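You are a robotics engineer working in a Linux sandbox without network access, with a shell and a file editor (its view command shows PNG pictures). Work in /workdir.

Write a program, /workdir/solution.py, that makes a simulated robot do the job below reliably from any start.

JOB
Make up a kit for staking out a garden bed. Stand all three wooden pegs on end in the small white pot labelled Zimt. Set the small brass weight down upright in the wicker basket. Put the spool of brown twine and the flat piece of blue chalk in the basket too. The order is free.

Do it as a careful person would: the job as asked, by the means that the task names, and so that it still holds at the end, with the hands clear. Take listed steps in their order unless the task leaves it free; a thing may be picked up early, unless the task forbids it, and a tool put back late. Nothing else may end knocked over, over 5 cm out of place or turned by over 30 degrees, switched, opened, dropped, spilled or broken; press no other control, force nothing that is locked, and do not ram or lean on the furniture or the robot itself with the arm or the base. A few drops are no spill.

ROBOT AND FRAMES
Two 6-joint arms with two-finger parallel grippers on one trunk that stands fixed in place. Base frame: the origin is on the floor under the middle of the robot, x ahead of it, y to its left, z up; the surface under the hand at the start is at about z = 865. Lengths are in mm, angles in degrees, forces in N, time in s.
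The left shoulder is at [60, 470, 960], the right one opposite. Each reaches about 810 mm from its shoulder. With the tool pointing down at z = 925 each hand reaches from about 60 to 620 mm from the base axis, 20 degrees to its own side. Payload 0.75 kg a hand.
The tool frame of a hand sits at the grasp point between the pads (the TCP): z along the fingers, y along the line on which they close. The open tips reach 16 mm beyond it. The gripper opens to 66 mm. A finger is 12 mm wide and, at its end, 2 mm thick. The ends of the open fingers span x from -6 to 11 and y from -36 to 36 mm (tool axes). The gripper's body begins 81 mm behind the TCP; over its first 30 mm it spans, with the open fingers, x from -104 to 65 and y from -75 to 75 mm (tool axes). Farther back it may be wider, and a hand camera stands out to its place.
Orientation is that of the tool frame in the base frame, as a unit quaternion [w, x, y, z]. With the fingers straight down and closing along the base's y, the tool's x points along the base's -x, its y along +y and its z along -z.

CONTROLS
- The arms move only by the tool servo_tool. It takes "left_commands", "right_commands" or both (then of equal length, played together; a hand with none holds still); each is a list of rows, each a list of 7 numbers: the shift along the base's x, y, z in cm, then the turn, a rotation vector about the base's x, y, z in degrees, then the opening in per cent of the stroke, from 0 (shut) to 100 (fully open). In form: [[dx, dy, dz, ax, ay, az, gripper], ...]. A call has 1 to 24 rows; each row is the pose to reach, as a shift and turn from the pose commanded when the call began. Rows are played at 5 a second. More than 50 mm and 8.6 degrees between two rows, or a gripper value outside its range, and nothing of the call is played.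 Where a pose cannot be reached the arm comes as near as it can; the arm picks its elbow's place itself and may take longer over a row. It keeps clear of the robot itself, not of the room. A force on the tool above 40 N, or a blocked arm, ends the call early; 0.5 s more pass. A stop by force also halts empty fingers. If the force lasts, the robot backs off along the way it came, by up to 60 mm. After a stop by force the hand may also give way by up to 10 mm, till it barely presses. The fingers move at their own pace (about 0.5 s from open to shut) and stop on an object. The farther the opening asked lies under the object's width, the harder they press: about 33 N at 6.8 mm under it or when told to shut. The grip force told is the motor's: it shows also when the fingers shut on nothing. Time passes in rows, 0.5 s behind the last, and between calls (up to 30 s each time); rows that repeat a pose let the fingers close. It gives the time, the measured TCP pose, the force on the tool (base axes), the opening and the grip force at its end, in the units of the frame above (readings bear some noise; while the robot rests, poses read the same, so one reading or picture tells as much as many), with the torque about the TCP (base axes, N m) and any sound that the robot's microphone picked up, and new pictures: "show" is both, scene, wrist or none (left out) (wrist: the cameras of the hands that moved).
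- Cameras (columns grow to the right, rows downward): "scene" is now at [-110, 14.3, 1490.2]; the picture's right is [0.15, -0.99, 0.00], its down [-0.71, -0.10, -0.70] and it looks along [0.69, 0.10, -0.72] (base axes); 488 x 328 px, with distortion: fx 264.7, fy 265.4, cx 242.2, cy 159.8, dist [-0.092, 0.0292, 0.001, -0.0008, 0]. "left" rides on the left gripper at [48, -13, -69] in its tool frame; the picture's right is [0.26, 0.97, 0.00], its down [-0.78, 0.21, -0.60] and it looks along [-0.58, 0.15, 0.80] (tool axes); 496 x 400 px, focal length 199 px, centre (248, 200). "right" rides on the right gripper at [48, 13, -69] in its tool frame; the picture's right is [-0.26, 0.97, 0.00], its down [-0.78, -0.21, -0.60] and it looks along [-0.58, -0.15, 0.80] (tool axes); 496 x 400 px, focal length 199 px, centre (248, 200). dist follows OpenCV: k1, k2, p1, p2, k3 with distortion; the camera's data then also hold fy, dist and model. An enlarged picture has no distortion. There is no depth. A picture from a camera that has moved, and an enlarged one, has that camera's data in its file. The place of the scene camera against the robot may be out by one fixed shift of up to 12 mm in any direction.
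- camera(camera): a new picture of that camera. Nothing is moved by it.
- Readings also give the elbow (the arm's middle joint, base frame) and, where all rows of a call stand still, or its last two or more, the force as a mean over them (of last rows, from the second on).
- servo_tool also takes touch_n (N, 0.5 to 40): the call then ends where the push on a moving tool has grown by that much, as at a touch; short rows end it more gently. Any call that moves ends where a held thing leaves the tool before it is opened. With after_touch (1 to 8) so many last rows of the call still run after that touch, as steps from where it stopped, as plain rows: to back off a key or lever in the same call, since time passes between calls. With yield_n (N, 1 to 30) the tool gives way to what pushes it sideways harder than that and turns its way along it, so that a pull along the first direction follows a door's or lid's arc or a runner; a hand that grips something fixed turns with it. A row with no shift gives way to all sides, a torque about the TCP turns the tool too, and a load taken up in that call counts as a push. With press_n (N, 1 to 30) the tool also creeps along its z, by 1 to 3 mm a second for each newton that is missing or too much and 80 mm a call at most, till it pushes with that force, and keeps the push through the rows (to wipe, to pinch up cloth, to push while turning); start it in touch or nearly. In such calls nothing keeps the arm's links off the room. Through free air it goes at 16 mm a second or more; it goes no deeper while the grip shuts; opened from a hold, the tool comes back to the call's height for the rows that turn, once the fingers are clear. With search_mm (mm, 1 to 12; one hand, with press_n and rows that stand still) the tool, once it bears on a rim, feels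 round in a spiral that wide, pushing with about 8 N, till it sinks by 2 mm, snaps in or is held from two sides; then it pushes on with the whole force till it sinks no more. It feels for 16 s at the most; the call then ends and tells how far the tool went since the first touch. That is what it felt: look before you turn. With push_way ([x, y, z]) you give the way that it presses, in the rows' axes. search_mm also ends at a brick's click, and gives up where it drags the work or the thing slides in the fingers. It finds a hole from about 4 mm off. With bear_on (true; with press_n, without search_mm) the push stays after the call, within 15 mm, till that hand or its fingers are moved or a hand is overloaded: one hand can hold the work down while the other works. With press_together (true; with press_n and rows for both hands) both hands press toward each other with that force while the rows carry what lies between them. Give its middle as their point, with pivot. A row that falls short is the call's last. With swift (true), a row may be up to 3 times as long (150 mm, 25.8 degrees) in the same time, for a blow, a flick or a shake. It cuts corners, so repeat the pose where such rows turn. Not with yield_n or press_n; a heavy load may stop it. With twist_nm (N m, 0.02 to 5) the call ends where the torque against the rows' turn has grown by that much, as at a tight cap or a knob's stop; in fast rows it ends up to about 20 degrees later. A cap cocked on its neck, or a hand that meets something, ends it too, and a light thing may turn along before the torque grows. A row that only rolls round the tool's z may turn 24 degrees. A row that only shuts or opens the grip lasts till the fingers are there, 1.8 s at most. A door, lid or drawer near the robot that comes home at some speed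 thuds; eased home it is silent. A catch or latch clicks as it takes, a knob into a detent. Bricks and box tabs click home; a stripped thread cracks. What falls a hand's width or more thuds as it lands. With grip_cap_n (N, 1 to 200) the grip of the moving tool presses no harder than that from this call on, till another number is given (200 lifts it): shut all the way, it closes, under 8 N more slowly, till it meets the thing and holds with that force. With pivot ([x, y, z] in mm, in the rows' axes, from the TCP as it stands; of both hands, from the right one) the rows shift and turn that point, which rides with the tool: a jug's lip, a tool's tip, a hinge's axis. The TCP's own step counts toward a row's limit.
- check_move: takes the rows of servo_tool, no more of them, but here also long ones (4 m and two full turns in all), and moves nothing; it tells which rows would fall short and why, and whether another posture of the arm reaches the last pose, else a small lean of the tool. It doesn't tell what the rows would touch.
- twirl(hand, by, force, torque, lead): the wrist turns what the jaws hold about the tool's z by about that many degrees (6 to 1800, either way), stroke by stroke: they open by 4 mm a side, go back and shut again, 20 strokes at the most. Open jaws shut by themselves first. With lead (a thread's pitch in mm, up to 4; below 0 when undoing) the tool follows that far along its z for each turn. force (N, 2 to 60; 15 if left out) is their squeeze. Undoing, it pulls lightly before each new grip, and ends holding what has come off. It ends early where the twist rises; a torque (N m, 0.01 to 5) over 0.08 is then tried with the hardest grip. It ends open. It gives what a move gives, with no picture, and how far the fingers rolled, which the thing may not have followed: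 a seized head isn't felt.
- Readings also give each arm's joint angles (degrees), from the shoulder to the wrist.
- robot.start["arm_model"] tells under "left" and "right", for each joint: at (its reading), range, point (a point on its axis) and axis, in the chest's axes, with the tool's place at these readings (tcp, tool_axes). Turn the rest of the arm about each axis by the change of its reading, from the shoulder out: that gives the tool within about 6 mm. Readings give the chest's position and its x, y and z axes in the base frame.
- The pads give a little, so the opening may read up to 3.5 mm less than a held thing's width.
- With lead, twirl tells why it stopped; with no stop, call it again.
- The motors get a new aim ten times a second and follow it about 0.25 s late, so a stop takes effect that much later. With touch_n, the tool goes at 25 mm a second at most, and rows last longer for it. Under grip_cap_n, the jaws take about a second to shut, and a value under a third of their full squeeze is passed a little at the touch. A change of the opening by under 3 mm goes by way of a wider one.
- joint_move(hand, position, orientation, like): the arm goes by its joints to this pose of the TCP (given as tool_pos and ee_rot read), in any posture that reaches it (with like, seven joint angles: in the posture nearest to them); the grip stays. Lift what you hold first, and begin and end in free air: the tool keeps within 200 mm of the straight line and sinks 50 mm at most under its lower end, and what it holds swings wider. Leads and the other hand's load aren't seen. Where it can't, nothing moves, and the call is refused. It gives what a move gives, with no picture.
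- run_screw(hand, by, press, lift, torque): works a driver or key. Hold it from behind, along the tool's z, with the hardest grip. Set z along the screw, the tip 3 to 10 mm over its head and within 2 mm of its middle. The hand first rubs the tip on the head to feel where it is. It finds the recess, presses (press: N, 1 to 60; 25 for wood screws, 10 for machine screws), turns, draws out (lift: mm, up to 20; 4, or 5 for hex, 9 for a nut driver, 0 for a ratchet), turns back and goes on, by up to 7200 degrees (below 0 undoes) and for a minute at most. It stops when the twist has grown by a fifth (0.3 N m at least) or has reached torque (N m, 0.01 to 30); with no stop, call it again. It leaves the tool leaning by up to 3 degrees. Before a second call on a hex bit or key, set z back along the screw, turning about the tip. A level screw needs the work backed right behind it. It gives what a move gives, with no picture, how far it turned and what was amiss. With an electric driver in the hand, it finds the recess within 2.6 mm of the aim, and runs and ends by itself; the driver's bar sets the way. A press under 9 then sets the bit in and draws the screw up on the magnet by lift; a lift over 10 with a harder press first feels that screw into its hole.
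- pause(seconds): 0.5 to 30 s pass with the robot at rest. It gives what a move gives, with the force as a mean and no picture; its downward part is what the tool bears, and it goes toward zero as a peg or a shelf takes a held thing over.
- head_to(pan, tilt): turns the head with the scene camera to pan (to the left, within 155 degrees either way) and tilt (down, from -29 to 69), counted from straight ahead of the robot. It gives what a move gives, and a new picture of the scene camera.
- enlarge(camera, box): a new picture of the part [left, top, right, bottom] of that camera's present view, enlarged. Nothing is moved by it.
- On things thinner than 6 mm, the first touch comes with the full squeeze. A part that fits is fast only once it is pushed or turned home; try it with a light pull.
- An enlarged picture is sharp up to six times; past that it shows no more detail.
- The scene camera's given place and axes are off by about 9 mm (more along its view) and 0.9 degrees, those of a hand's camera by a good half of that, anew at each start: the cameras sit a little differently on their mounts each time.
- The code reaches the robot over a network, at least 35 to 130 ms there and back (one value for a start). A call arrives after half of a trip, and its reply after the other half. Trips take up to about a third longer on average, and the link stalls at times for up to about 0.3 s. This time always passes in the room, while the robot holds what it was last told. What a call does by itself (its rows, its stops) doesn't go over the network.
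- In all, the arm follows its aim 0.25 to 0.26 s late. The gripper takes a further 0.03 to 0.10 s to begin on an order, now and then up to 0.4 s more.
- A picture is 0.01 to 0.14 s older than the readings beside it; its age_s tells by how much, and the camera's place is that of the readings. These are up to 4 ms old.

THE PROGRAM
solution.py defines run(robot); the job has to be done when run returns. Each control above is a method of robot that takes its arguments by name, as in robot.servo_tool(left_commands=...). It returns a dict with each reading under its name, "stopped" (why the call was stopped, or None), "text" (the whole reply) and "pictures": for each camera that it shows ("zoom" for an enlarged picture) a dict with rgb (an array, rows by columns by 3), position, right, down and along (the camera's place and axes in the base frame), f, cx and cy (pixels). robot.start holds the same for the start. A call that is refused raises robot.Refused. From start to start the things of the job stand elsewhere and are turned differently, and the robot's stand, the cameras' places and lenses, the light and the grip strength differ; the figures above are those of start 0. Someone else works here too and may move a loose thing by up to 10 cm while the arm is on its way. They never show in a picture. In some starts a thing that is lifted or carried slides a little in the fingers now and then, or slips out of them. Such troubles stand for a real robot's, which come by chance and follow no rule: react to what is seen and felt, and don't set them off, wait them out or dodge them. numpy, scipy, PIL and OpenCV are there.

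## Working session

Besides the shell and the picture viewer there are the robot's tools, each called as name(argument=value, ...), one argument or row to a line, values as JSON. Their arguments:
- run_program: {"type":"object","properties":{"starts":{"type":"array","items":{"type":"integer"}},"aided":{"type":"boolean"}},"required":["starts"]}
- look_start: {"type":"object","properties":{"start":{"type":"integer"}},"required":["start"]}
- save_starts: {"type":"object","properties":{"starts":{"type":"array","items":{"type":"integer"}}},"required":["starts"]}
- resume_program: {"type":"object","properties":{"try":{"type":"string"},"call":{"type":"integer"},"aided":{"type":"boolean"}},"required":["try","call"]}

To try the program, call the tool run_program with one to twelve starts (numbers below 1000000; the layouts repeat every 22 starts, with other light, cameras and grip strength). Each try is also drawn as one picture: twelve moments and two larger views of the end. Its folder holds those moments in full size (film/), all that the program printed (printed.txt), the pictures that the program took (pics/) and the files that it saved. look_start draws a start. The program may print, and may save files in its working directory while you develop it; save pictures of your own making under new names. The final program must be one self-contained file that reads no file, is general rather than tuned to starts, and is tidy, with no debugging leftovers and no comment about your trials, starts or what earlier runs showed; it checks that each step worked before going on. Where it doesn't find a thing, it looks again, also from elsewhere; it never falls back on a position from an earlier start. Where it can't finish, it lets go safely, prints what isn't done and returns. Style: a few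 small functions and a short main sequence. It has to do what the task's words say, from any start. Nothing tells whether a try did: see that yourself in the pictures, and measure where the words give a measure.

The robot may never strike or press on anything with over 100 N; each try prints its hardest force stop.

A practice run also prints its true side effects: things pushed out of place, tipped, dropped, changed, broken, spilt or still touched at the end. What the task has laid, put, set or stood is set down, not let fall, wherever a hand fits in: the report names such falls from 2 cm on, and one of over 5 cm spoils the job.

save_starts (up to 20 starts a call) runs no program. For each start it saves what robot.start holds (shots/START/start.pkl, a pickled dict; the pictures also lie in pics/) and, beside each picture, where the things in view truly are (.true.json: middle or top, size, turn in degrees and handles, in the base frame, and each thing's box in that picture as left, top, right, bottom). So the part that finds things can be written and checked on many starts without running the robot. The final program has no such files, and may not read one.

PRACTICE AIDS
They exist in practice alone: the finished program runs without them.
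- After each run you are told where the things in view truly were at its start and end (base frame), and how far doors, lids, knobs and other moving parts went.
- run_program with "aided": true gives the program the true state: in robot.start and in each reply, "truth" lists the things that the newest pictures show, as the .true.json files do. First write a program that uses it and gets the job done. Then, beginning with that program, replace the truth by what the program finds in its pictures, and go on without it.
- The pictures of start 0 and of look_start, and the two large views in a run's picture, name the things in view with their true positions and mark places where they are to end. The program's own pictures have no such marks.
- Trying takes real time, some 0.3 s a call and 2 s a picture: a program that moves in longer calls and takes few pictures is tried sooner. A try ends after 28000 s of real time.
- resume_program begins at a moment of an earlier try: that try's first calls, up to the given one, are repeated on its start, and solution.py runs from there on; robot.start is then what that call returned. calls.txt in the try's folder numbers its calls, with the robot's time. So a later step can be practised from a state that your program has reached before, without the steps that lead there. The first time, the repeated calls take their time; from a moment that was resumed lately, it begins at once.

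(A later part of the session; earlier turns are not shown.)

```bash
cd /workdir; cat src/00_head.py src/10_view.py
```

```text
"""Stand three pegs in the pot and put the weight, the spool and the chalk in the basket.

The joint readings are degrees off, so every hand picture is placed by matching
the grain of the counter with the scene camera's view of it.  Things are found by
fitting their outlines to the pictures.  Lengths are in mm, angles in degrees.
"""
from contextlib import suppress
from dataclasses import dataclass, replace
from functools import cached_property, lru_cache, partial
from itertools import product

import cv2
import numpy as np
from numpy.linalg import norm
from scipy import ndimage
from scipy.optimize import least_squares, minimize
from scipy.spatial import cKDTree
from scipy.spatial.transform import Rotation

COUNTER = 865.0
WORKTOP = np.array([[150.0, -640.0], [680.0, 620.0]])
UP, LEVEL = np.array([0.0, 0.0, 1.0]), np.array([1.0, 1.0, 0.0])
STROKE = 66.0

# Soft limits of hue, saturation, chroma and value, with the counter taken as grey.
COLOURS = {
    "wood": ((26, 31, 48, 56), (.14, .26, .62, .72), (.12, .24, 8, 9)),
    "shaded wood": ((26, 31, 46, 54), (.2, .36, .72, .82), (.04, .1, 8, 9)),
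    "glaring wood": ((31, 36, 62, 72), (.08, .16, .34, .42), (0, .05, 8, 9), (1.2, 1.45, 8, 9)),
    "brass": ((10, 16, 52, 60), (.45, .62, 8, 9), (.05, .12, 8, 9)),
    "blue": ((190, 200, 230, 240), (.18, .32, 8, 9), (.06, .16, 8, 9)),
    "wicker": ((6, 10, 30, 35), (.3, .45, 8, 9), (0, .05, 8, 9)),
    "counter": ((-2, -1, 361, 362), (-2, -1, .25, .4), (-2, -1, 8, 9), (.14, .24, 8, 9)),
}
# In the basket's shade: soft limits of how much greener, yellower and lighter than the wicker a thing is.
ON_WICKER = {
    "wood on wicker": ((.1, .24, 8, 9), (-.8, -.6, 8, 9), (.35, .7, 8, 9)),
    "brass on wicker": ((-9, -8, 8, 9), (.2, .48, 8, 9)),
    "blue on wicker": ((.35, .55, 8, 9), (-9, -8, -.68, -.52), (-.3, .1, 8, 9)),
    "gleam on wicker": ((.05, .2, 8, 9), (-.6, -.4, 8, 9), (.7, 1.1, 8, 9)),
}
HIGHLIGHTS = {"wood": "glaring wood", "shaded wood": "glaring wood", "brass on wicker": "gleam on wicker"}


class Failed(Exception):
    """A step did not work."""


# ---------------------------------------------------------------- geometry

def turn(axes, *angles):
    return Rotation.from_euler(axes, np.squeeze(angles), degrees=True).as_matrix()


def from_rotvec(vector):
    return Rotation.from_rotvec(vector, degrees=True).as_matrix()


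def rotvec(matrix):
    return Rotation.from_matrix(matrix).as_rotvec(degrees=True)


def swing(start, end):
    """The shortest turn that takes one direction to the other."""
    return Rotation.align_vectors([end], [start])[0].as_matrix()


def heading(vector):
    return np.degrees(np.arctan2(vector[1], vector[0]))


def pointing(yaw, pitch=0.0, roll=0.0):
    """Tool axes: fingers down, then swung by pitch toward yaw and by roll to its left."""
    return turn("ZXY", yaw, roll, 180 - pitch)


@dataclass(frozen=True)
class Pose:
    p: np.ndarray
    R: np.ndarray

    def __call__(self, points):
        return np.asarray(points) @ self.R.T + self.p

    def __matmul__(self, other):
        return Pose(self(other.p), self.R @ other.R)

    def inverse(self):
        return Pose(-self.p @ self.R, self.R.T)

    def moved(self, shift, spin=(0, 0, 0)):
        return Pose(self.p + shift, from_rotvec(spin) @ self.R)


# ---------------------------------------------------------------- pictures

@dataclass(frozen=True, eq=False)
class View:
    """A picture with the pose and matrix of its camera, the colour that the counter
    has in it, and the convex bodies that stand in the way."""
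    rgb: np.ndarray
    pose: Pose
    K: np.ndarray
    grey: np.ndarray = None
    blockers: tuple = ()

    @staticmethod
    def of(pic):
        axes = Rotation.from_matrix(np.transpose([pic["right"], pic["down"], pic["along"]]))
        K = np.array([[pic["f"], 0, pic["cx"] - .5], [0, pic["f"], pic["cy"] - .5], [0, 0, 1]])
        return View(np.asarray(pic["rgb"]), Pose(np.array(pic["position"]), axes.as_matrix()), K)

    def pixels(self, points):
        q = (np.asarray(points) - self.pose.p) @ self.pose.R
        return q[..., :2] / np.maximum(q[..., 2:], 3) * self.K[0, 0] + self.K[:2, 2]

    def ground(self, pixels, z=COUNTER):
        rays = np.insert(pixels, 2, 1, axis=-1) @ (self.pose.R @ np.linalg.inv(self.K)).T
        return self.pose.p + rays * (z - self.pose.p[2]) / np.minimum(rays[..., 2:], -1e-3)

    def from_above(self, image, area, z=COUNTER, step=1.0):
        """The image laid on a level plane; columns run along x and rows along y."""
        plane = np.c_[step * np.eye(3)[:, :2], np.r_[area[0], z] - self.pose.p]
        size = tuple(int(s / step) for s in area[1] - area[0])
        return cv2.warpPerspective(image, self.K @ self.pose.R.T @ plane, size,
                                   flags=cv2.WARP_INVERSE_MAP | cv2.INTER_LINEAR)

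    def shifted(self, x):
        return replace(self, pose=self.pose.moved(x[:3], x[3:]))

    def outline(self, points):
        return cv2.convexHull(self.pixels(points).astype(np.float32))[:, 0]

    def mask(self, bodies):
        mask = np.zeros(self.rgb.shape[:2], np.uint8)
        for points in bodies:
            cv2.fillConvexPoly(mask, np.int32(self.outline(points).round()), 1)
        return mask > 0

    @cached_property
    def balanced(self):
        """The colours as multiples of the counter's."""
        return cv2.GaussianBlur(self.rgb.astype(np.float32), (0, 0), .7) / np.float32(self.grey)

    @cached_property
    def evidence(self):
        """For each colour: 1 where it shows, -1 where it doesn't, 0 where the view is blocked."""
        hue, saturation, value = cv2.split(cv2.cvtColor(self.balanced + .06, cv2.COLOR_RGB2HSV))
        tints = np.log(self.balanced + .025) @ np.transpose([[-1, 1, 0], [.5, .5, -1], [0, 1, 0]])
        wicker = cv2.medianBlur(np.uint8((50 * tints + 150.5).clip(0, 255)), 101) / 50 - 3
        tints -= wicker.clip([-9, .56, -9], [-.4, 9, 9])
        tables = (COLOURS, (hue, saturation, saturation * value, value)), (ON_WICKER, cv2.split(tints))
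        raw = {name: np.min([np.interp(c, r, [-1, 1, 1, -1]) for c, r in zip(channels, ranges)], axis=0)
               for table, channels in tables for name, ranges in table.items()}
        for name, highlight in HIGHLIGHTS.items():
            raw[name] = np.maximum(raw[name], raw[highlight])
        clear = ~self.mask(self.blockers)
        return {name: clear * ndimage.grey_closing(np.float32(e), 5) for name, e in raw.items()}

    @cached_property
    def row_sums(self):
        return {name: np.cumsum(np.pad(e, 1), axis=1) for name, e in self.evidence.items()}

    @cached_property
    def whiteness(self):
        return np.log(self.balanced.min(axis=2) + .3)


def sample(image, pixels):
    return ndimage.map_coordinates(image, [pixels[..., 1], pixels[..., 0]], order=1, mode="nearest")


def around(point, radius):
    return point[:2] + radius * np.array([[-1.0, -1.0], [1.0, 1.0]])


def enlarged(robot, camera, wide, window):
    """A new picture of one window of a wide view."""
    window = np.clip(window, 0, 2 * wide.rgb.shape[1::-1]).tolist()
    pic = robot.enlarge(camera=camera, box=window)["pictures"]["zoom"]
    return replace(wide, rgb=np.asarray(pic["rgb"]), K=View.of(pic).K)


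def close_up(robot, camera, wide, point, radius):
    """A new picture of what lies within radius of a point."""
    size = np.array(wide.rgb.shape[1::-1])
    half = size * np.clip(radius / norm(point - wide.pose.p) * wide.K[0, 0] / size[1], 1 / 12, .49)
    centre = wide.pixels(point).clip(half + 1, size - half - 1)
    return enlarged(robot, camera, wide, [*centre - half, *centre + half])


def stitch(tiles):
    """One view from enlarged parts of the same camera's picture."""
    K = np.array([[950.0, 0, 820], [0, 950, 330], [0, 0, 1]])
    rgb = np.zeros((620, 1640, 3), np.uint8)
    for tile in tiles:
        cv2.warpAffine(tile.rgb, (K @ np.linalg.inv(tile.K))[:2], rgb.shape[1::-1], rgb,
                       borderMode=cv2.BORDER_TRANSPARENT)
    return replace(tiles[0], rgb=rgb, K=K)


# ---------------------------------------------------------------- calibration

def grain(view, area):
    """Marks of the counter's grain: their places and their descriptors."""
    top = view.from_above(cv2.cvtColor(view.rgb, cv2.COLOR_RGB2GRAY), area)
    keys, descriptors = cv2.SIFT_create(contrastThreshold=.01).detectAndCompute(top, None)
    places = np.reshape([k.pt for k in keys], (-1, 2)) + area[0]
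    return np.insert(places, 2, COUNTER, axis=1), descriptors


def match_grain(marks, views):
    """Known marks that the views from one place of a hand's camera show too: their places, and their pixels in the first."""
    centre = views[0].pose.p + 200 * views[0].pose.R[:, 2]
    known, known_descriptors = (part[abs(marks[0] - centre)[:, :2].max(axis=1) < 280] for part in marks)
    pairs = []
    for places, descriptors in (grain(view, around(centre, 250)) for view in views):
        if len(places) > 30 and len(known) > 30:
            found = cv2.BFMatcher().knnMatch(descriptors, known_descriptors, k=2)
            pairs += [(places[a.queryIdx], known[a.trainIdx]) for a, b in found if a.distance < .8 * b.distance]
    pairs = np.array([(here, there) for here, there in pairs if norm(here - there) < 100])
    if len(pairs) > 30:
        pairs = pairs[cv2.findHomography(pairs[:, 0, :2], pairs[:, 1, :2], cv2.RANSAC, 1.0)[1].ravel() > 0]
    if len(pairs) <= 30:
        raise Failed("the counter's grain is not in view")
    pairs = pairs[::1 + len(pairs) // 400]
    return pairs[:, 1], views[0].pixels(pairs[:, 0])


def surprise(view, x):
    """A shift and spin of a hand's camera, in units of what is usual at the fingertips."""
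    return np.r_[(x[:3] + np.cross(np.radians(x[3:]), 85 * view.pose.R[:, 2])) / 3, x[3:] / 4]


def locate(marks, view, *close_ups):
    """The view with its camera's true pose and the counter's colour."""
    places, pixels = match_grain(marks, (view, *close_ups))

    def misfit(x):
        gaps = (view.shifted(x).ground(pixels) - places)[:, :2].ravel()
        return np.r_[np.arctan(gaps / .6) * np.sqrt(160 / len(places)), surprise(view, x)]

    rough = least_squares(lambda x: np.r_[(view.shifted(x).pixels(places) - pixels).ravel(), surprise(view, x)], np.zeros(6))
    return replace(view.shifted(least_squares(misfit, rough.x).x), grey=colour_at(view, pixels))


def colour_at(view, pixels):
    smooth = cv2.blur(view.rgb.astype(np.float32), (9, 9))
    colours = np.transpose([sample(smooth[..., c], pixels) for c in range(3)]) + 1
    level = colours.mean(axis=1, keepdims=True)
    return np.median(colours / level, axis=0) * np.median(level)


def calibrate_scene(scene, hand_views):
    """The scene view, placed so that it and the hands' views agree on the counter's plane,
    and the colour that the counter has in it under each hand."""
    marks = grain(scene, WORKTOP)
    matches = [match_grain(marks, [view]) for view in hand_views]

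    def misfit(x):
        own, *others = x.reshape(-1, 6)
        parts = [own / [9, 9, 9, 1, 1, 1]]
        for view, (places, pixels), other in zip(hand_views, matches, others):
            gaps = view.shifted(other).pixels(scene.shifted(own).ground(scene.pixels(places))) - pixels
            parts += [gaps.ravel() / .4, surprise(view, other)]
        return np.concatenate(parts)

    best = least_squares(misfit, np.zeros(6 + 6 * len(hand_views)))
    return scene.shifted(best.x[:6]), [colour_at(scene, scene.pixels(places)) for places, _ in matches]


def find_corner(light, corner, edges, reach):
    """Where a dark corner with these two edges lies, within reach of a first guess."""
    def contrast(at, edge, other):
        out = np.array([edge[1], -edge[0]]) / norm(edge)
        out *= -1.2 * np.sign(out @ other)
        line = at[:, None] + np.linspace(.1, 1, 16)[:, None] * edge
        return np.tanh(1.5 * (sample(light, line + out) - sample(light, line - out))).mean(axis=1).clip(0)

    for radius, step in ((reach, 1.0), (1.5, .2)):
        at = corner + np.mgrid[-radius:radius:step, -radius:radius:step].reshape(2, -1).T
        corner = at[np.argmax(contrast(at, *edges) * contrast(at, *edges[::-1]))]
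    return corner


def calibrate_mount(view, tool):
    """The pose of a hand's camera in the tool frame, from where it sees the open fingertips."""
    view = replace(view, pose=tool.inverse() @ view.pose)
    light = np.log(ndimage.gaussian_filter(np.float32(view.rgb.max(axis=2)), .7) + 30)
    tips, seen = np.array([[10, -STROKE / 2, 16], [10, STROKE / 2, 16]]), []
    for tip in tips:
        corner, *ends = view.pixels([tip, tip + [-11, 0, 0], tip + [3.3, np.sign(tip[1]) * 9, -18]])
        seen.append(find_corner(light, corner, ends - corner, .22 * view.K[0, 0]))
    best = least_squares(lambda x: (view.pixels(tips - x) - seen).ravel(), np.zeros(3))
    if abs(best.fun).max() > 4:
        raise Failed("the fingertips are not seen clearly")
    return view.pose.moved(best.x)
```

```bash
cd /workdir; cat src/20_things.py
```

```text
# ---------------------------------------------------------------- things

def ring(z, rx, ry=None, count=12):
    angles = np.linspace(0, 2 * np.pi, count, endpoint=False)
    return np.c_[rx * np.cos(angles), (ry or rx) * np.sin(angles), np.full(count, z)]


def lathed(*profile):
    return np.vstack([ring(*section) for section in profile])


def box(xs, ys, zs):
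    return np.stack(np.meshgrid(xs, ys, zs), axis=-1).reshape(-1, 3).astype(float)


def rounded_square(z, half):
    points = ring(0, 1, count=48)
    return half * points / norm(points, 8, axis=1, keepdims=True) + z * UP


def cloud(parts, count=400):
    """Points spread through convex parts, most of them near the faces."""
    random = np.random.default_rng(0)
    return np.vstack([random.dirichlet(np.full(len(p), 1.2 / len(p)), count) @ p for p in parts])


@dataclass(frozen=True, eq=False)
class Kind:
    """What a thing looks like: its colours on and off the counter, and convex parts round its middle,
    with its own axis along z. Each rest is a way to lie still: the tilt of that axis and the height
    of the middle. It is pinched at one of the given places along the axis, upright at the first."""
    name: str
    colours: tuple
    parts: tuple
    rests: tuple
    pinches: tuple = (0,)


PEG = Kind("peg", ("wood", "shaded wood"), (lathed((-50, 6), (50, 6)),), ((90, 6),), (34, -34, 0))
WEIGHT = Kind("weight", ("brass", "brass on wicker"),
              (lathed((-19, 12), (3, 12), (7, 5)), lathed((9, 5), (14, 6), (19, 3))), ((0, 19), (90, 12)), (-10, -3))
SPOOL = Kind("spool", ("wood", "wood on wicker"), (lathed((-17, 12.7), (17, 12.7)),), ((0, 17), (90, 13)), (-5,))
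CHALK = Kind("chalk", ("blue", "blue on wicker"), (box((-3.5, 3.5), (-14.5, 14.5), (-21.5, 21.5)),), ((90, 3.5),))
POT = Kind("pot", (), (np.vstack([rounded_square(-35, 28), rounded_square(35, 28)]),), ((0, 35),))
BASKET = Kind("basket", ("wicker",), (lathed((-51, 97, 87, 40), (48, 138.5, 124, 40)),), ((0, 51),))

POT_FLOOR, BASKET_FLOOR = COUNTER + 4, COUNTER + 6
POT_WALL = np.vstack([rounded_square(z, half) for z in range(-35, 36, 7) for half in (24, 28)])
BASKET_WALL = lathed(*[(z, 118 + .42 * z + out, 106 + .37 * z + out, 100)
                       for z in range(-44, 53, 8) for out in (-6, 3)])


@dataclass(frozen=True, eq=False)
class Thing:
    kind: Kind
    pose: Pose

    @property
    def axis(self):
        return self.pose.R[:, 2]

    @property
    def upright(self):
        return abs(self.axis[2]) > .7

    @property
    def bottom(self):
        return np.vstack(self.parts())[:, 2].min()

    @property
    def on_counter(self):
        return self.bottom < COUNTER + 2

    @property
    def colour(self):
        return self.kind.colours[0 if self.on_counter else 1]

    def parts(self, margin=0.0):
        return [self.pose(p * (1 + margin / abs(p).max(axis=0))) for p in self.kind.parts]

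    def distance(self, other):
        """How far the farthest bit of this thing lies from the other."""
        return cKDTree(np.vstack(other.parts())).query(np.vstack(self.parts()))[0].max()


def coverage(view, thing):
    """The evidence for the thing's colour, summed over the pixels within its outline."""
    total = 0.0
    for part in thing.parts():
        corners = view.outline(part)
        edges = np.roll(corners, -1, axis=0) - corners
        line = corners[:, None] + np.linspace(.01, .99, 50)[:, None] * edges[:, None]
        total += sample(view.row_sums[thing.colour], line + [.5, 1]).mean(axis=1) @ edges[:, 1]
    return total


def agreement(views, thing):
    """From 0 to 1, how well the thing's colour fills its outline and ends there.
    Brass mirrors the wicker, so in the basket its gaps count less and what strays beyond it more."""
    gaps, strays, surround = (.4, 2, 14) if thing.colour == "brass on wicker" else (1, 1, 11)
    hit = miss = 0.0
    for view in views:
        own = view.evidence[thing.colour]
        inside, edge, near = (view.mask(thing.parts(margin)) for margin in (0, 2, surround))
        stray = ((own > 0) | (thing.on_counter & (view.evidence["counter"] < 0))) & near & ~edge
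        size = 1 + cv2.contourArea(view.outline(np.vstack(thing.parts())))
        hit += (own[inside] > 0).sum() / size
        miss += (gaps * (own[inside] < 0).sum() + strays * stray.sum()) / size
    return hit / max(hit + miss, .6)


def fit(views, thing, ways=np.eye(6)[[0, 1, 5]]):
    """The thing, moved by a mix of the given ways (shift and spin) to where it fits best."""
    sizes = [1 + cv2.contourArea(view.outline(thing.parts()[0])) for view in views]

    def moved(x):
        return replace(thing, pose=thing.pose.moved(*np.split(x @ ways, 2)))

    def cost(x):
        trial = moved(x)
        return 1e-4 * x @ x - sum(coverage(view, trial) / size for view, size in zip(views, sizes))

    x = np.zeros(len(ways))
    for spread in (4, 1.5):
        start = x + spread * np.eye(len(x) + 1, len(x), -1)
        x = minimize(cost, x, method="Nelder-Mead", options=dict(initial_simplex=start, xatol=.1, fatol=1e-3)).x
    return moved(x)


def peaks(maps, area, step, count):
    """The highest local peaks of a stack of score maps, as (place, index of the map)."""
    best = np.max(maps, axis=0)
    rows, columns = np.nonzero((best == ndimage.maximum_filter(best, 9)) & (best > .02))
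    order = np.argsort(-best[rows, columns])[:count]
    return [(area[0] + step * np.array([c, r]), np.argmax([m[r, c] for m in maps]))
            for r, c in zip(rows[order], columns[order])]


def candidates(kind, rest, views, area, floor):
    """Likely poses of a thing in one rest, from its footprint's match with the views."""
    step, z, colour = 2.0, floor + rest[1], kind.colours[floor > COUNTER]
    top = np.mean([v.from_above(v.evidence[colour].clip(0), area, z, step) for v in views], axis=0)
    turns = [turn("ZY", yaw, rest[0]) for yaw in range(0, 180, 10 if rest[0] else 30)]
    half, maps = int(norm(kind.parts[0], axis=1).max() / step) + 5, []
    for R in turns:
        kernel = np.zeros((2 * half + 1,) * 2, np.float32)
        for margin, weight in ((6, -1), (0, 1)):
            corners = Thing(kind, Pose(np.zeros(3), R)).parts(margin)[0][:, :2] / step + half
            cv2.fillConvexPoly(kernel, cv2.convexHull(np.int32(corners.round())), weight)
        maps.append(cv2.filter2D(top, -1, kernel / (kernel > 0).sum(), borderType=cv2.BORDER_CONSTANT))
    flips = (0, 180) if kind is WEIGHT and rest[0] else (0,)
    return [Thing(kind, Pose(np.r_[place, z], turn("Z", flip) @ turns[i]))
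            for place, i in peaks(maps, area, step, 8) for flip in flips]


def find(kind, views, area, floor=COUNTER, least=.6):
    """All things of that kind that the views show in the area, the best match first."""
    fitted = [fit(views, thing) for rest in kind.rests for thing in candidates(kind, rest, views, area, floor)]
    scores, found = [agreement(views, thing) + .04 * thing.upright for thing in fitted], []
    for score, thing in sorted(zip(scores, fitted), key=lambda pair: -pair[0]):
        if score > least and all(norm(thing.pose.p - other.pose.p) > (10 if kind is PEG else 25) for other in found):
            found.append(thing)
            note("found", kind.name, thing.pose.p, thing.axis, round(score, 2))
    return found


def first(things, kind):
    if not things:
        raise Failed(f"the {kind.name} is not seen")
    return things[0]


def find_basket(view, area):
    """The basket; being nearly round, it is given more play to turn than other things."""
    return fit([view], first(find(BASKET, [view], area), BASKET), np.diag([2, 2, 0, 0, 0, 12])[[0, 1, 5]])


def pot_contrast(view, places, yaw):
    """How clearly a white square rim shows round each of these places."""
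    inner, rim, outer = (sample(view.whiteness, view.pixels(places[:, None] + rounded_square(34.5, half) @ turn("Z", -yaw)))
                         for half in (22.5, 26, 29.5))
    return (np.tanh(4 * (rim - inner)) + np.tanh(4 * (rim - outer))).mean(axis=1) / 2


def find_pot(view, area):
    """The pot, known by its rim, in a list; that is empty where the view shows none in the area."""
    z, step = COUNTER + 35, 1.5
    top = view.from_above(view.whiteness, area, z + 34.5, step)
    top = np.tanh(4 * (top - cv2.GaussianBlur(top, (0, 0), 3)))
    yaws, maps = np.arange(0, 90, 6), []
    for yaw in yaws:
        corners = (rounded_square(0, 26) @ turn("Z", -yaw))[:, :2] / step + 25
        kernel = cv2.polylines(np.zeros((51, 51), np.float32), [np.int32(corners.round())], True, 1)
        maps.append(cv2.filter2D(top, -1, kernel / kernel.sum(), borderType=cv2.BORDER_CONSTANT))
    best, found = .3, []
    for place, i in peaks(maps, area, step, 8):
        places = np.r_[place, z] + box(np.arange(-2.5, 2.6, .5), np.arange(-2.5, 2.6, .5), [0])
        for yaw in yaws[i] + np.arange(-6, 6.1, 1.5):
            contrast = pot_contrast(view, places, yaw)
            if contrast.max() > best:
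                best, found = contrast.max(), [Thing(POT, Pose(places[contrast.argmax()], turn("Z", yaw)))]
    note("pot", found and found[0].pose.p, round(best, 2))
    return found


def find_held_peg(views, guess):
    """The pose of the peg that hangs in a hand, near a guess. A lean within the noise is left as guessed."""
    ways = np.diag([1, 1, 1, 1.2, 1.2, 0])[:5]
    trials = [replace(guess, pose=guess.pose.moved(shift)) for shift in (np.zeros(3), *ring(0, 12, count=4))]
    peg = max((fit(views, trial, ways) for trial in trials), key=lambda peg: agreement(views, peg) - peg.distance(guess) / 300)
    note("held peg", peg.pose.p, peg.pose.p - guess.pose.p, rotvec(peg.pose.R @ guess.pose.R.T), [round(agreement([v], peg), 2) for v in views])
    if min(agreement([view], peg) for view in views) < .2:
        raise Failed("the peg is not seen in the hand")
    foot = -50 * np.sign(guess.axis[2]) * UP
    return peg.pose if peg.axis @ guess.axis < .998 else guess.pose.moved(peg.pose(foot) - guess.pose(foot))


def pegs_in(pot, top, side):
    """The pegs that stand in the pot, from a view into it and one of their upper ends."""
    spots = box(np.linspace(-18, 18, 13), np.linspace(-18, 18, 13), [0])
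    feet, necks = (pot.pose(ends + z * UP) for ends, z in zip(np.swapaxes(list(product(spots, spots)), 0, 1), (-31, 35)))
    axes = (necks - feet) / norm(necks - feet, axis=1, keepdims=True)
    points = (feet + np.linspace(100, 16, 15)[:, None, None] * axes)[:, None] + ring(0, 4.5, count=6)[:, None]
    lengths, pegs = norm(top.ground(top.pixels(feet + 100 * axes)) - feet, axis=1), []
    while len(pegs) < 3:
        known = [part for peg in pegs for part in peg.parts(2.5)]
        scores = sum(weight * sample(view.evidence["shaded wood"] * ~view.mask(known), view.pixels(points[:rows])).mean(axis=(0, 1))
                     for view, rows, weight in ((top, 15, 1), (side, 5, .5)))
        best = np.argmax(scores * (1 + lengths / 100) - norm(axes[:, :2], axis=1))
        note("in pot", scores[best], feet[best] + 51 * axes[best], 10 * axes[best])
        if scores[best] < .4:
            break
        pegs.append(Thing(PEG, Pose(feet[best] + 51 * axes[best], swing(UP, axes[best]))))
    return pegs
```

```bash
cd /workdir; cat src/30_arm.py src/40_plan.py
```

```text
# ---------------------------------------------------------------- arms

LINK, WRIST = 303.0, 200.0
# Of the shoulder and the elbow: friction in N mm going down and up, and give in degrees per N mm.
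SINKING, RISING, GIVE = np.array([-1800, -1900]), np.array([2600, 2200]), np.array([3.7e-4, 1.7e-4])
BODY_PARTS = [box((-35, 25), (-75, 75), (-115, -81)), box((-35, 35), (-45, 45), (-240, -62)),
              box((-104, -35), (-25, 25), (-135, -88)), box((35, 65), (-25, 25), (-100, -60))]


def finger_parts(opening):
    """Convex parts of both fingers in the tool frame."""
    sections = ((16, -2, 10, 0, 2), (-22, -20, 17, 4, 19), (-32, -25, 27, 5, 23), (-62, -28, 29, 5, 27))
    slices = [[box((x0, x1), side * (opening / 2 + np.array([y0, y1])), [z]) for z, x0, x1, y0, y1 in sections]
              for side in (-1, 1)]
    return [np.vstack(part) for finger in slices for part in (finger[:2], finger[1:])]


def excess(value, low, high):
    return max(low - value, value - high, 0)


class Hand:
    """One arm with its gripper and camera. error is the shift and spin from the read pose to the true one,
    way_out the pose from which it last went down, and origin the pose in which it took what it holds."""

    def __init__(self, robot, name, side):
        self.robot, self.name, self.reply = robot, name, robot.start
        self.shoulder = np.array([60.0, 470 * side, 960])
        self.home = Pose(np.array([270.0, 300 * side, 1170]), pointing(0, 12))
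        self.error, self.opening = np.zeros((2, 3)), STROKE
        self.mount = self.grey = self.way_out = self.origin = None

    def read(self, what):
        return np.array(self.reply[f"{self.name}_{what}"])

    @property
    def reading(self):
        return Pose(self.read("tool_pos"), Rotation.from_quat(np.roll(self.read("ee_rot"), -1)).as_matrix())

    @property
    def pose(self):
        return self.reading.moved(*self.error)

    @property
    def holding(self):
        return self.opening == 0 and self.read("grip_width") > 4

    def parts(self):
        return tuple(map(self.pose, finger_parts(self.read("grip_width")) + BODY_PARTS))

    def joints(self, pose):
        """The arm's heading, shoulder and elbow and the wrist's roll, bend and twist for a pose of the tool."""
        reach = pose([0, 0, -WRIST]) - self.shoulder
        rise, fold = np.degrees([np.arcsin(reach[2] / norm(reach)), np.arccos(min(norm(reach) / LINK / 2, 1))])
        x, y, z = pose.R.T @ turn("ZY", heading(reach), fold - rise)
        wrist = np.arctan2(z[1], -z[2]), np.arctan2(norm(z[1:]), z[0]), np.arctan2(y[0], -x[0])
        return np.array([heading(reach), -rise - fold, 2 * fold, *np.degrees(wrist)])

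    def tool_at(self, joints):
        upper, fore = turn("ZY", *joints[:2]), turn("ZY", joints[0], joints[1] + joints[2])
        R = fore @ turn("XYX", *joints[3:]) @ turn("Y", 90)
        return Pose(self.shoulder + LINK * (upper + fore)[:, 0] + WRIST * R[:, 2], R)

    def torques(self):
        """What the shoulder and the elbow feel: their friction and any push on the tool."""
        yaw, shoulder, elbow = self.joints(self.reading)[:3]
        upper, fore = turn("ZY", yaw, shoulder), turn("ZY", yaw, shoulder + elbow)
        return LINK * np.cross([(upper + fore)[:, 0], fore[:, 0]], self.read("contact_force")) @ fore[:, 1]

    def strain(self, pose):
        """0 for a comfortable pose, and about 25 at the limit of a joint."""
        reach, (roll, bend, twist) = pose([0, 0, -WRIST]) - self.shoulder, self.joints(pose)[3:]
        return sum(e ** 2 for e in (excess(norm(reach), 190, 530) / 11, excess(norm(reach[:2]), 140, 999) / 16,
                                    excess(roll, -135, 135) / 5, excess(twist, -135, 135) / 5,
                                    excess(bend, 38, 103) / 4))

    def path(self, goal, stride, arch):
        """Joint angles from here to the goal; the wrist's joints turn evenly, so none meets its limit."""
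        start, goal = self.reading, goal.moved(*-self.error)
        first, last = self.joints(start), self.joints(goal)
        shares = np.linspace(0, 1, 2 + int(max((norm(goal.p - start.p) + 2 * arch) / stride, abs(last - first).sum() / 8)))
        return [self.joints(Pose(start.p + share * (goal.p - start.p) + arch * np.sin(np.pi * share) * UP,
                                 self.tool_at(first + share * (last - first)).R)) for share in shares]

    def command(self, joints, torques):
        """The pose to ask for so that the soft joints stay at these angles under these torques."""
        return self.tool_at(joints - np.r_[0, GIVE * torques + .4, 0, 0, 0])

    def commands(self, path):
        """The poses to ask for so that the joints, held back by friction, follow the path."""
        torques = self.torques()
        yield self.command(path[0], torques)
        for here, there in zip(path, path[1:]):
            step, before = (there - here)[1:3], torques
            torques = np.select([step > .03, step < -.03], [before.clip(None, SINKING), before.clip(RISING)], before)
            if abs(torques - before).max() > 1000:
                yield self.command(here, torques)
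            yield self.command(there, torques)

    def play(self, poses, openings=()):
        """Play the poses after the first as rows; the fingers go by way of the given openings."""
        held, openings = self.holding, iter(openings)
        for i in range(0, len(poses) - 1, 24):
            rows = [[*(pose.p - poses[i].p) / 10, *rotvec(pose.R @ poses[i].R.T), 100 * next(openings, self.opening) / STROKE]
                    for pose in poses[i + 1:i + 25]]
            self.reply = self.robot.servo_tool(**{f"{self.name}_commands": np.array(rows).tolist()})
            if held and not self.holding:
                raise Failed(f"the {self.name} hand has lost what it held")
            if self.reply["stopped"]:
                raise Failed(f"the {self.name} arm was stopped: {self.reply['stopped']}")

    def move(self, goal, stride, arch=0):
        self.play(list(self.commands(self.path(goal, stride, arch))))

    def travel(self, goal, within=8):
        """Go to the goal through free air."""
        self.reply = self.robot.pause(seconds=.5)
        for _ in range(3):
            if norm(self.pose.p - goal.p) > within or norm(rotvec(self.pose.R @ goal.R.T)) > within / 2:
                self.move(goal, 25 if self.holding else 35, min(32, norm(goal.p[:2] - self.pose.p[:2]) // 30 * 8))
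        if norm(self.pose.p - goal.p) > 25:
            raise Failed(f"the {self.name} hand does not get there")

    def lower(self, goal, step=10):
        """Feel the way down to the goal. Tells how far above it something was in the way."""
        self.way_out = self.way_out or self.pose
        way = self.pose.p - goal.p
        height = way[2]
        while height > 1.5:
            before, drop = height, min(height, step)
            self.move(goal.moved(way * max(0, (height - drop) / way[2])), step / 2)
            height = self.pose.p[2] - goal.p[2]
            if before - height < drop / 3 or self.torques()[0] < 2.5 * SINKING[0]:
                break
        return height

    def rise(self):
        goal, self.way_out = self.way_out, None
        if goal:
            self.move(goal, 12)

    def grip(self, opening):
        """Take any push off the tool, then open or shut the fingers gently."""
        start, end = np.clip([self.read("grip_width"), opening], 0, STROKE)
        steps = [self.opening] * 2 + list(np.linspace(start, end, 1 + int(abs(end - start) / 4))[1:])
        joints, self.opening = self.joints(self.reading), end
        self.play([self.command(joints, self.torques())] + [self.command(joints, 0)] * (len(steps) + 2), steps)

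    def look(self, marks, point=None, radius=None):
        """A wide picture, or a close-up of a point. Where it shows the counter, the hand's true pose is taken from it."""
        self.reply = self.robot.pause(seconds=.5)
        pic = self.robot.camera(camera=self.name)["pictures"][self.name]
        view = replace(View.of(pic), pose=self.pose @ self.mount, grey=self.grey)
        close_ups = [close_up(self.robot, self.name, view, point, radius)] if radius else []
        with suppress(Failed):
            view = locate(marks, view, *close_ups)
            note("grain")
        true, self.grey = view.pose @ self.mount.inverse(), view.grey
        self.error = np.array([true.p - self.reading.p, rotvec(true.R @ self.reading.R.T)])
        note("look", self.name, true.p, *self.error)
        return replace([view, *close_ups][-1], pose=view.pose, grey=view.grey, blockers=self.parts()[:4])


# ---------------------------------------------------------------- planning

LIFT = 125.0
PINCH = np.array([4.0, 0, 11])


def above(tool, height):
    """The tool's pose on its way in: back along its lean from low places, straight up from the pot."""
    return tool.moved(height * (UP - tool.R[:, 2] * [.5, .5, 0] * (tool.p[2] < COUNTER + 65)))


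def holds(thing, pitches):
    """Poses of the tool in the thing's frame that pinch it with the fingertips just off the ground,
    each with a cost for its lean."""
    flat = thing.kind is CHALK
    sides = (0,) if thing.upright else range(0, 360, 90 if flat else 180)
    pinches = thing.kind.pinches[:1] if thing.upright else thing.kind.pinches
    for pinch, side, pitch, roll in product(pinches, sides, pitches, (0,) if flat else (0, -12, 12)):
        R = pointing(heading(thing.pose.R[:, 1]) - 90 + side, pitch, roll)
        tool = Pose(thing.pose([0, 0, pinch]) - R @ PINCH, R)
        tips = tool(box((-2, 10), (-12, 12), [16]))[:, 2].min()
        yield thing.pose.inverse() @ tool.moved(max(0, thing.bottom + .5 - tips) * UP), (pitch / 20) ** 2 + (roll / 4) ** 2 + side % 180 / 15


def width(kind, hold):
    """How wide a thing is between the fingers."""
    return round(np.ptp(np.vstack(kind.parts) @ hold.R[:, 1]))


@lru_cache
def bodies(kind, opening):
    """Search trees of the gripper and of the thing that it holds."""
    return cKDTree(cloud(finger_parts(opening) + BODY_PARTS, 1500)), cKDTree(cloud(kind.parts))


def gap(tree, pose, obstacles):
    return tree.query(pose.inverse()(obstacles), distance_upper_bound=20)[0].min(initial=20)


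def cheapest(work, hand, kind, hold, options, limit=np.inf, spare=6):
    """Of these (cost, pose) of a held thing, the best once strain and lack of room are counted in.
    The fingers are taken as open by spare more than its width."""
    if not options:
        return limit, None
    gripper, body = bodies(kind, width(kind, hold) + spare)
    best, obstacles = (limit, None), work.obstacles(options[0][1].p)
    strains = [hand.strain(pose @ hold) + hand.strain(above(pose @ hold, LIFT)) for _, pose in options]
    for strain, (cost, pose) in sorted(zip(strains, options), key=lambda pair: pair[0] + pair[1][0]):
        cost += strain if strain < 40 else np.inf
        for tool in (above(pose @ hold, height) for height in (0, LIFT / 3, LIFT * 2 / 3) if cost < best[0]):
            room, own_room = gap(gripper, tool, obstacles), gap(body, tool @ hold.inverse(), obstacles)
            room = min(room, tool(np.vstack(BODY_PARTS))[:, 2].min() - COUNTER - 6)
            cost += (20 / room) ** 2 + (12 / (own_room + 2)) ** 2 if room > 2.5 else np.inf
            cost += 5 * work.trespass(tool(gripper.data[::10]))
        best = min(best, (cost, pose), key=lambda option: option[0])
    return best


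def far_first(targets, hold):
    """The targets that the fingers point down at, with a cost that keeps the middle and the near side
    free for later, and a level gripper from between the head and what it holds."""
    places, options = [target.p for target in targets], []
    middle, spread = np.mean(places, axis=0), np.ptp(places, axis=0).max()
    for target in targets:
        out, along = target.p - middle, target.R @ hold.R[:, 2]
        hiding = excess(along[:2] @ middle[:2] / norm(middle[:2]), -1, .3) * (along[2] > -.7)
        if along[2] < -.15:
            crowding = np.interp(norm(out), [0, 19, 45], [35, 6, 3]) * (1 - .7 * np.tanh(out @ along / 15))
            options.append((crowding * (spread > 0) + 60 * hiding, target))
    return options


def swivelled(thing, hold):
    """Poses that the thing takes as fingers close on it from other sides, each with its cost."""
    pinch = (thing.pose @ hold)(PINCH)
    spins = range(0, 360, 15) if thing.upright else (0, -12, 12, -24, 24)
    return [(0 if thing.upright else abs(spin) / 3, Pose(pinch, turn("Z", spin)) @ thing.pose.moved(-pinch)) for spin in spins]


def plan(work, hand, thing, targets):
    """The grasp that suits both the thing's place and one of its targets:
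    its cost, and the tool's pose in the base frame and in the thing's."""
    erect = abs(targets[0].R[2, 2]) > .7 and not thing.upright
    options = []
    for hold, lean in holds(thing, (-40, -30, -20, 20, 30, 40) if erect else (-30, -15, 0, 15, 25, 40)):
        cost, start = cheapest(work, hand, thing.kind, hold, swivelled(thing, hold), spare=12)
        options.append((lean + cost, hold, start))
    best, grasp, said = np.inf, (None, None), ()
    for cost, hold, start in sorted(options, key=lambda option: option[0]):
        if cost < best:
            place, target = cheapest(work, hand, thing.kind, hold, far_first(targets, hold), best - cost)
            if target:
                best, grasp = cost + place, (start @ hold, hold)
                said = (round(cost, 1), round(place, 1), hold.p, grasp[0].R[:, 2] * 10, round(rotvec(start.R @ thing.pose.R.T)[2]), hand.joints(grasp[0])[3:].round(), hand.joints(target @ hold)[3:].round())
    note("plan", *said)
    return best, *grasp


def route(work, hand, thing, targets):
    """The cost of bringing a thing to its targets, and where to take it first. Where no one grasp serves
    for a thing that has fallen over or into the basket, that is a stop on the open counter."""
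    best, rests = (plan(work, hand, thing, targets)[0], targets), thing.kind.rests
    for detour, rest, spread in ((50, rests[0], 180), (80, rests[-1], 45), (110, rests[-1], 180)):
        if best[0] > detour + 20 and (not thing.on_counter or len(rests) > 1 and not thing.upright):
            stops = counter_targets(work, hand, rest, spread)
            best = min(best, (detour + plan(work, hand, thing, stops)[0], stops), key=lambda option: option[0])
    return best


def choose(work, hand, kind, hold, targets):
    """The best of the targets for a thing that is held so."""
    cost, target = cheapest(work, hand, kind, hold, far_first(targets, hold))
    if target is None:
        raise Failed(f"there is no room for the {kind.name}")
    note("choose", cost, target.p, 10 * (target @ hold).R[:, 2], hand.joints(target @ hold)[3:].round())
    return target


def basket_targets(basket, kind):
    """Poses of a thing in its first rest on the basket's floor, turned any way round."""
    tilt, height = kind.rests[0]
    places = basket.pose(lathed((0, 46, 42), (0, 22, 20, 6)) + (BASKET_FLOOR + height - basket.pose.p[2]) * UP)
    return [Pose(place, turn("ZY", yaw, tilt)) for yaw in range(0, 360, 15) for place in places]


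def counter_targets(work, hand, rest, spread):
    """Poses on the most open spot before a hand: nearly upright, or lying within spread of the way to its shoulder."""
    spots = box(work.back_row - np.arange(150, 230, 25), hand.home.p[1] * np.arange(.8, 1.3, .1), [COUNTER + rest[1]])
    spot = max(spots, key=lambda spot: norm((work.obstacles(spot) - spot)[:, :2], axis=1).min(initial=200))
    return [Pose(spot, turn("ZY", heading(hand.shoulder - spot) + yaw, tilt))
            for yaw in range(-spread, spread + 1, 15) for tilt in ((90,) if rest[0] else (-14, 14))]


def pot_targets(pot):
    """Poses of a peg that stands in the pot, either end down, leaning a little away from the middle."""
    targets = []
    for out in box((-1, 0, 1), (-1, 0, 1), [0]) @ pot.pose.R.T:
        lean = from_rotvec(1.5 * np.cross(UP, out))
        middle = np.r_[pot.pose.p[:2], POT_FLOOR] + 10 * out + lean @ (51 * UP)
        targets += [Pose(middle, lean @ turn("ZY", yaw, flip)) for yaw in range(0, 360, 15) for flip in (0, 180)]
    return targets
```

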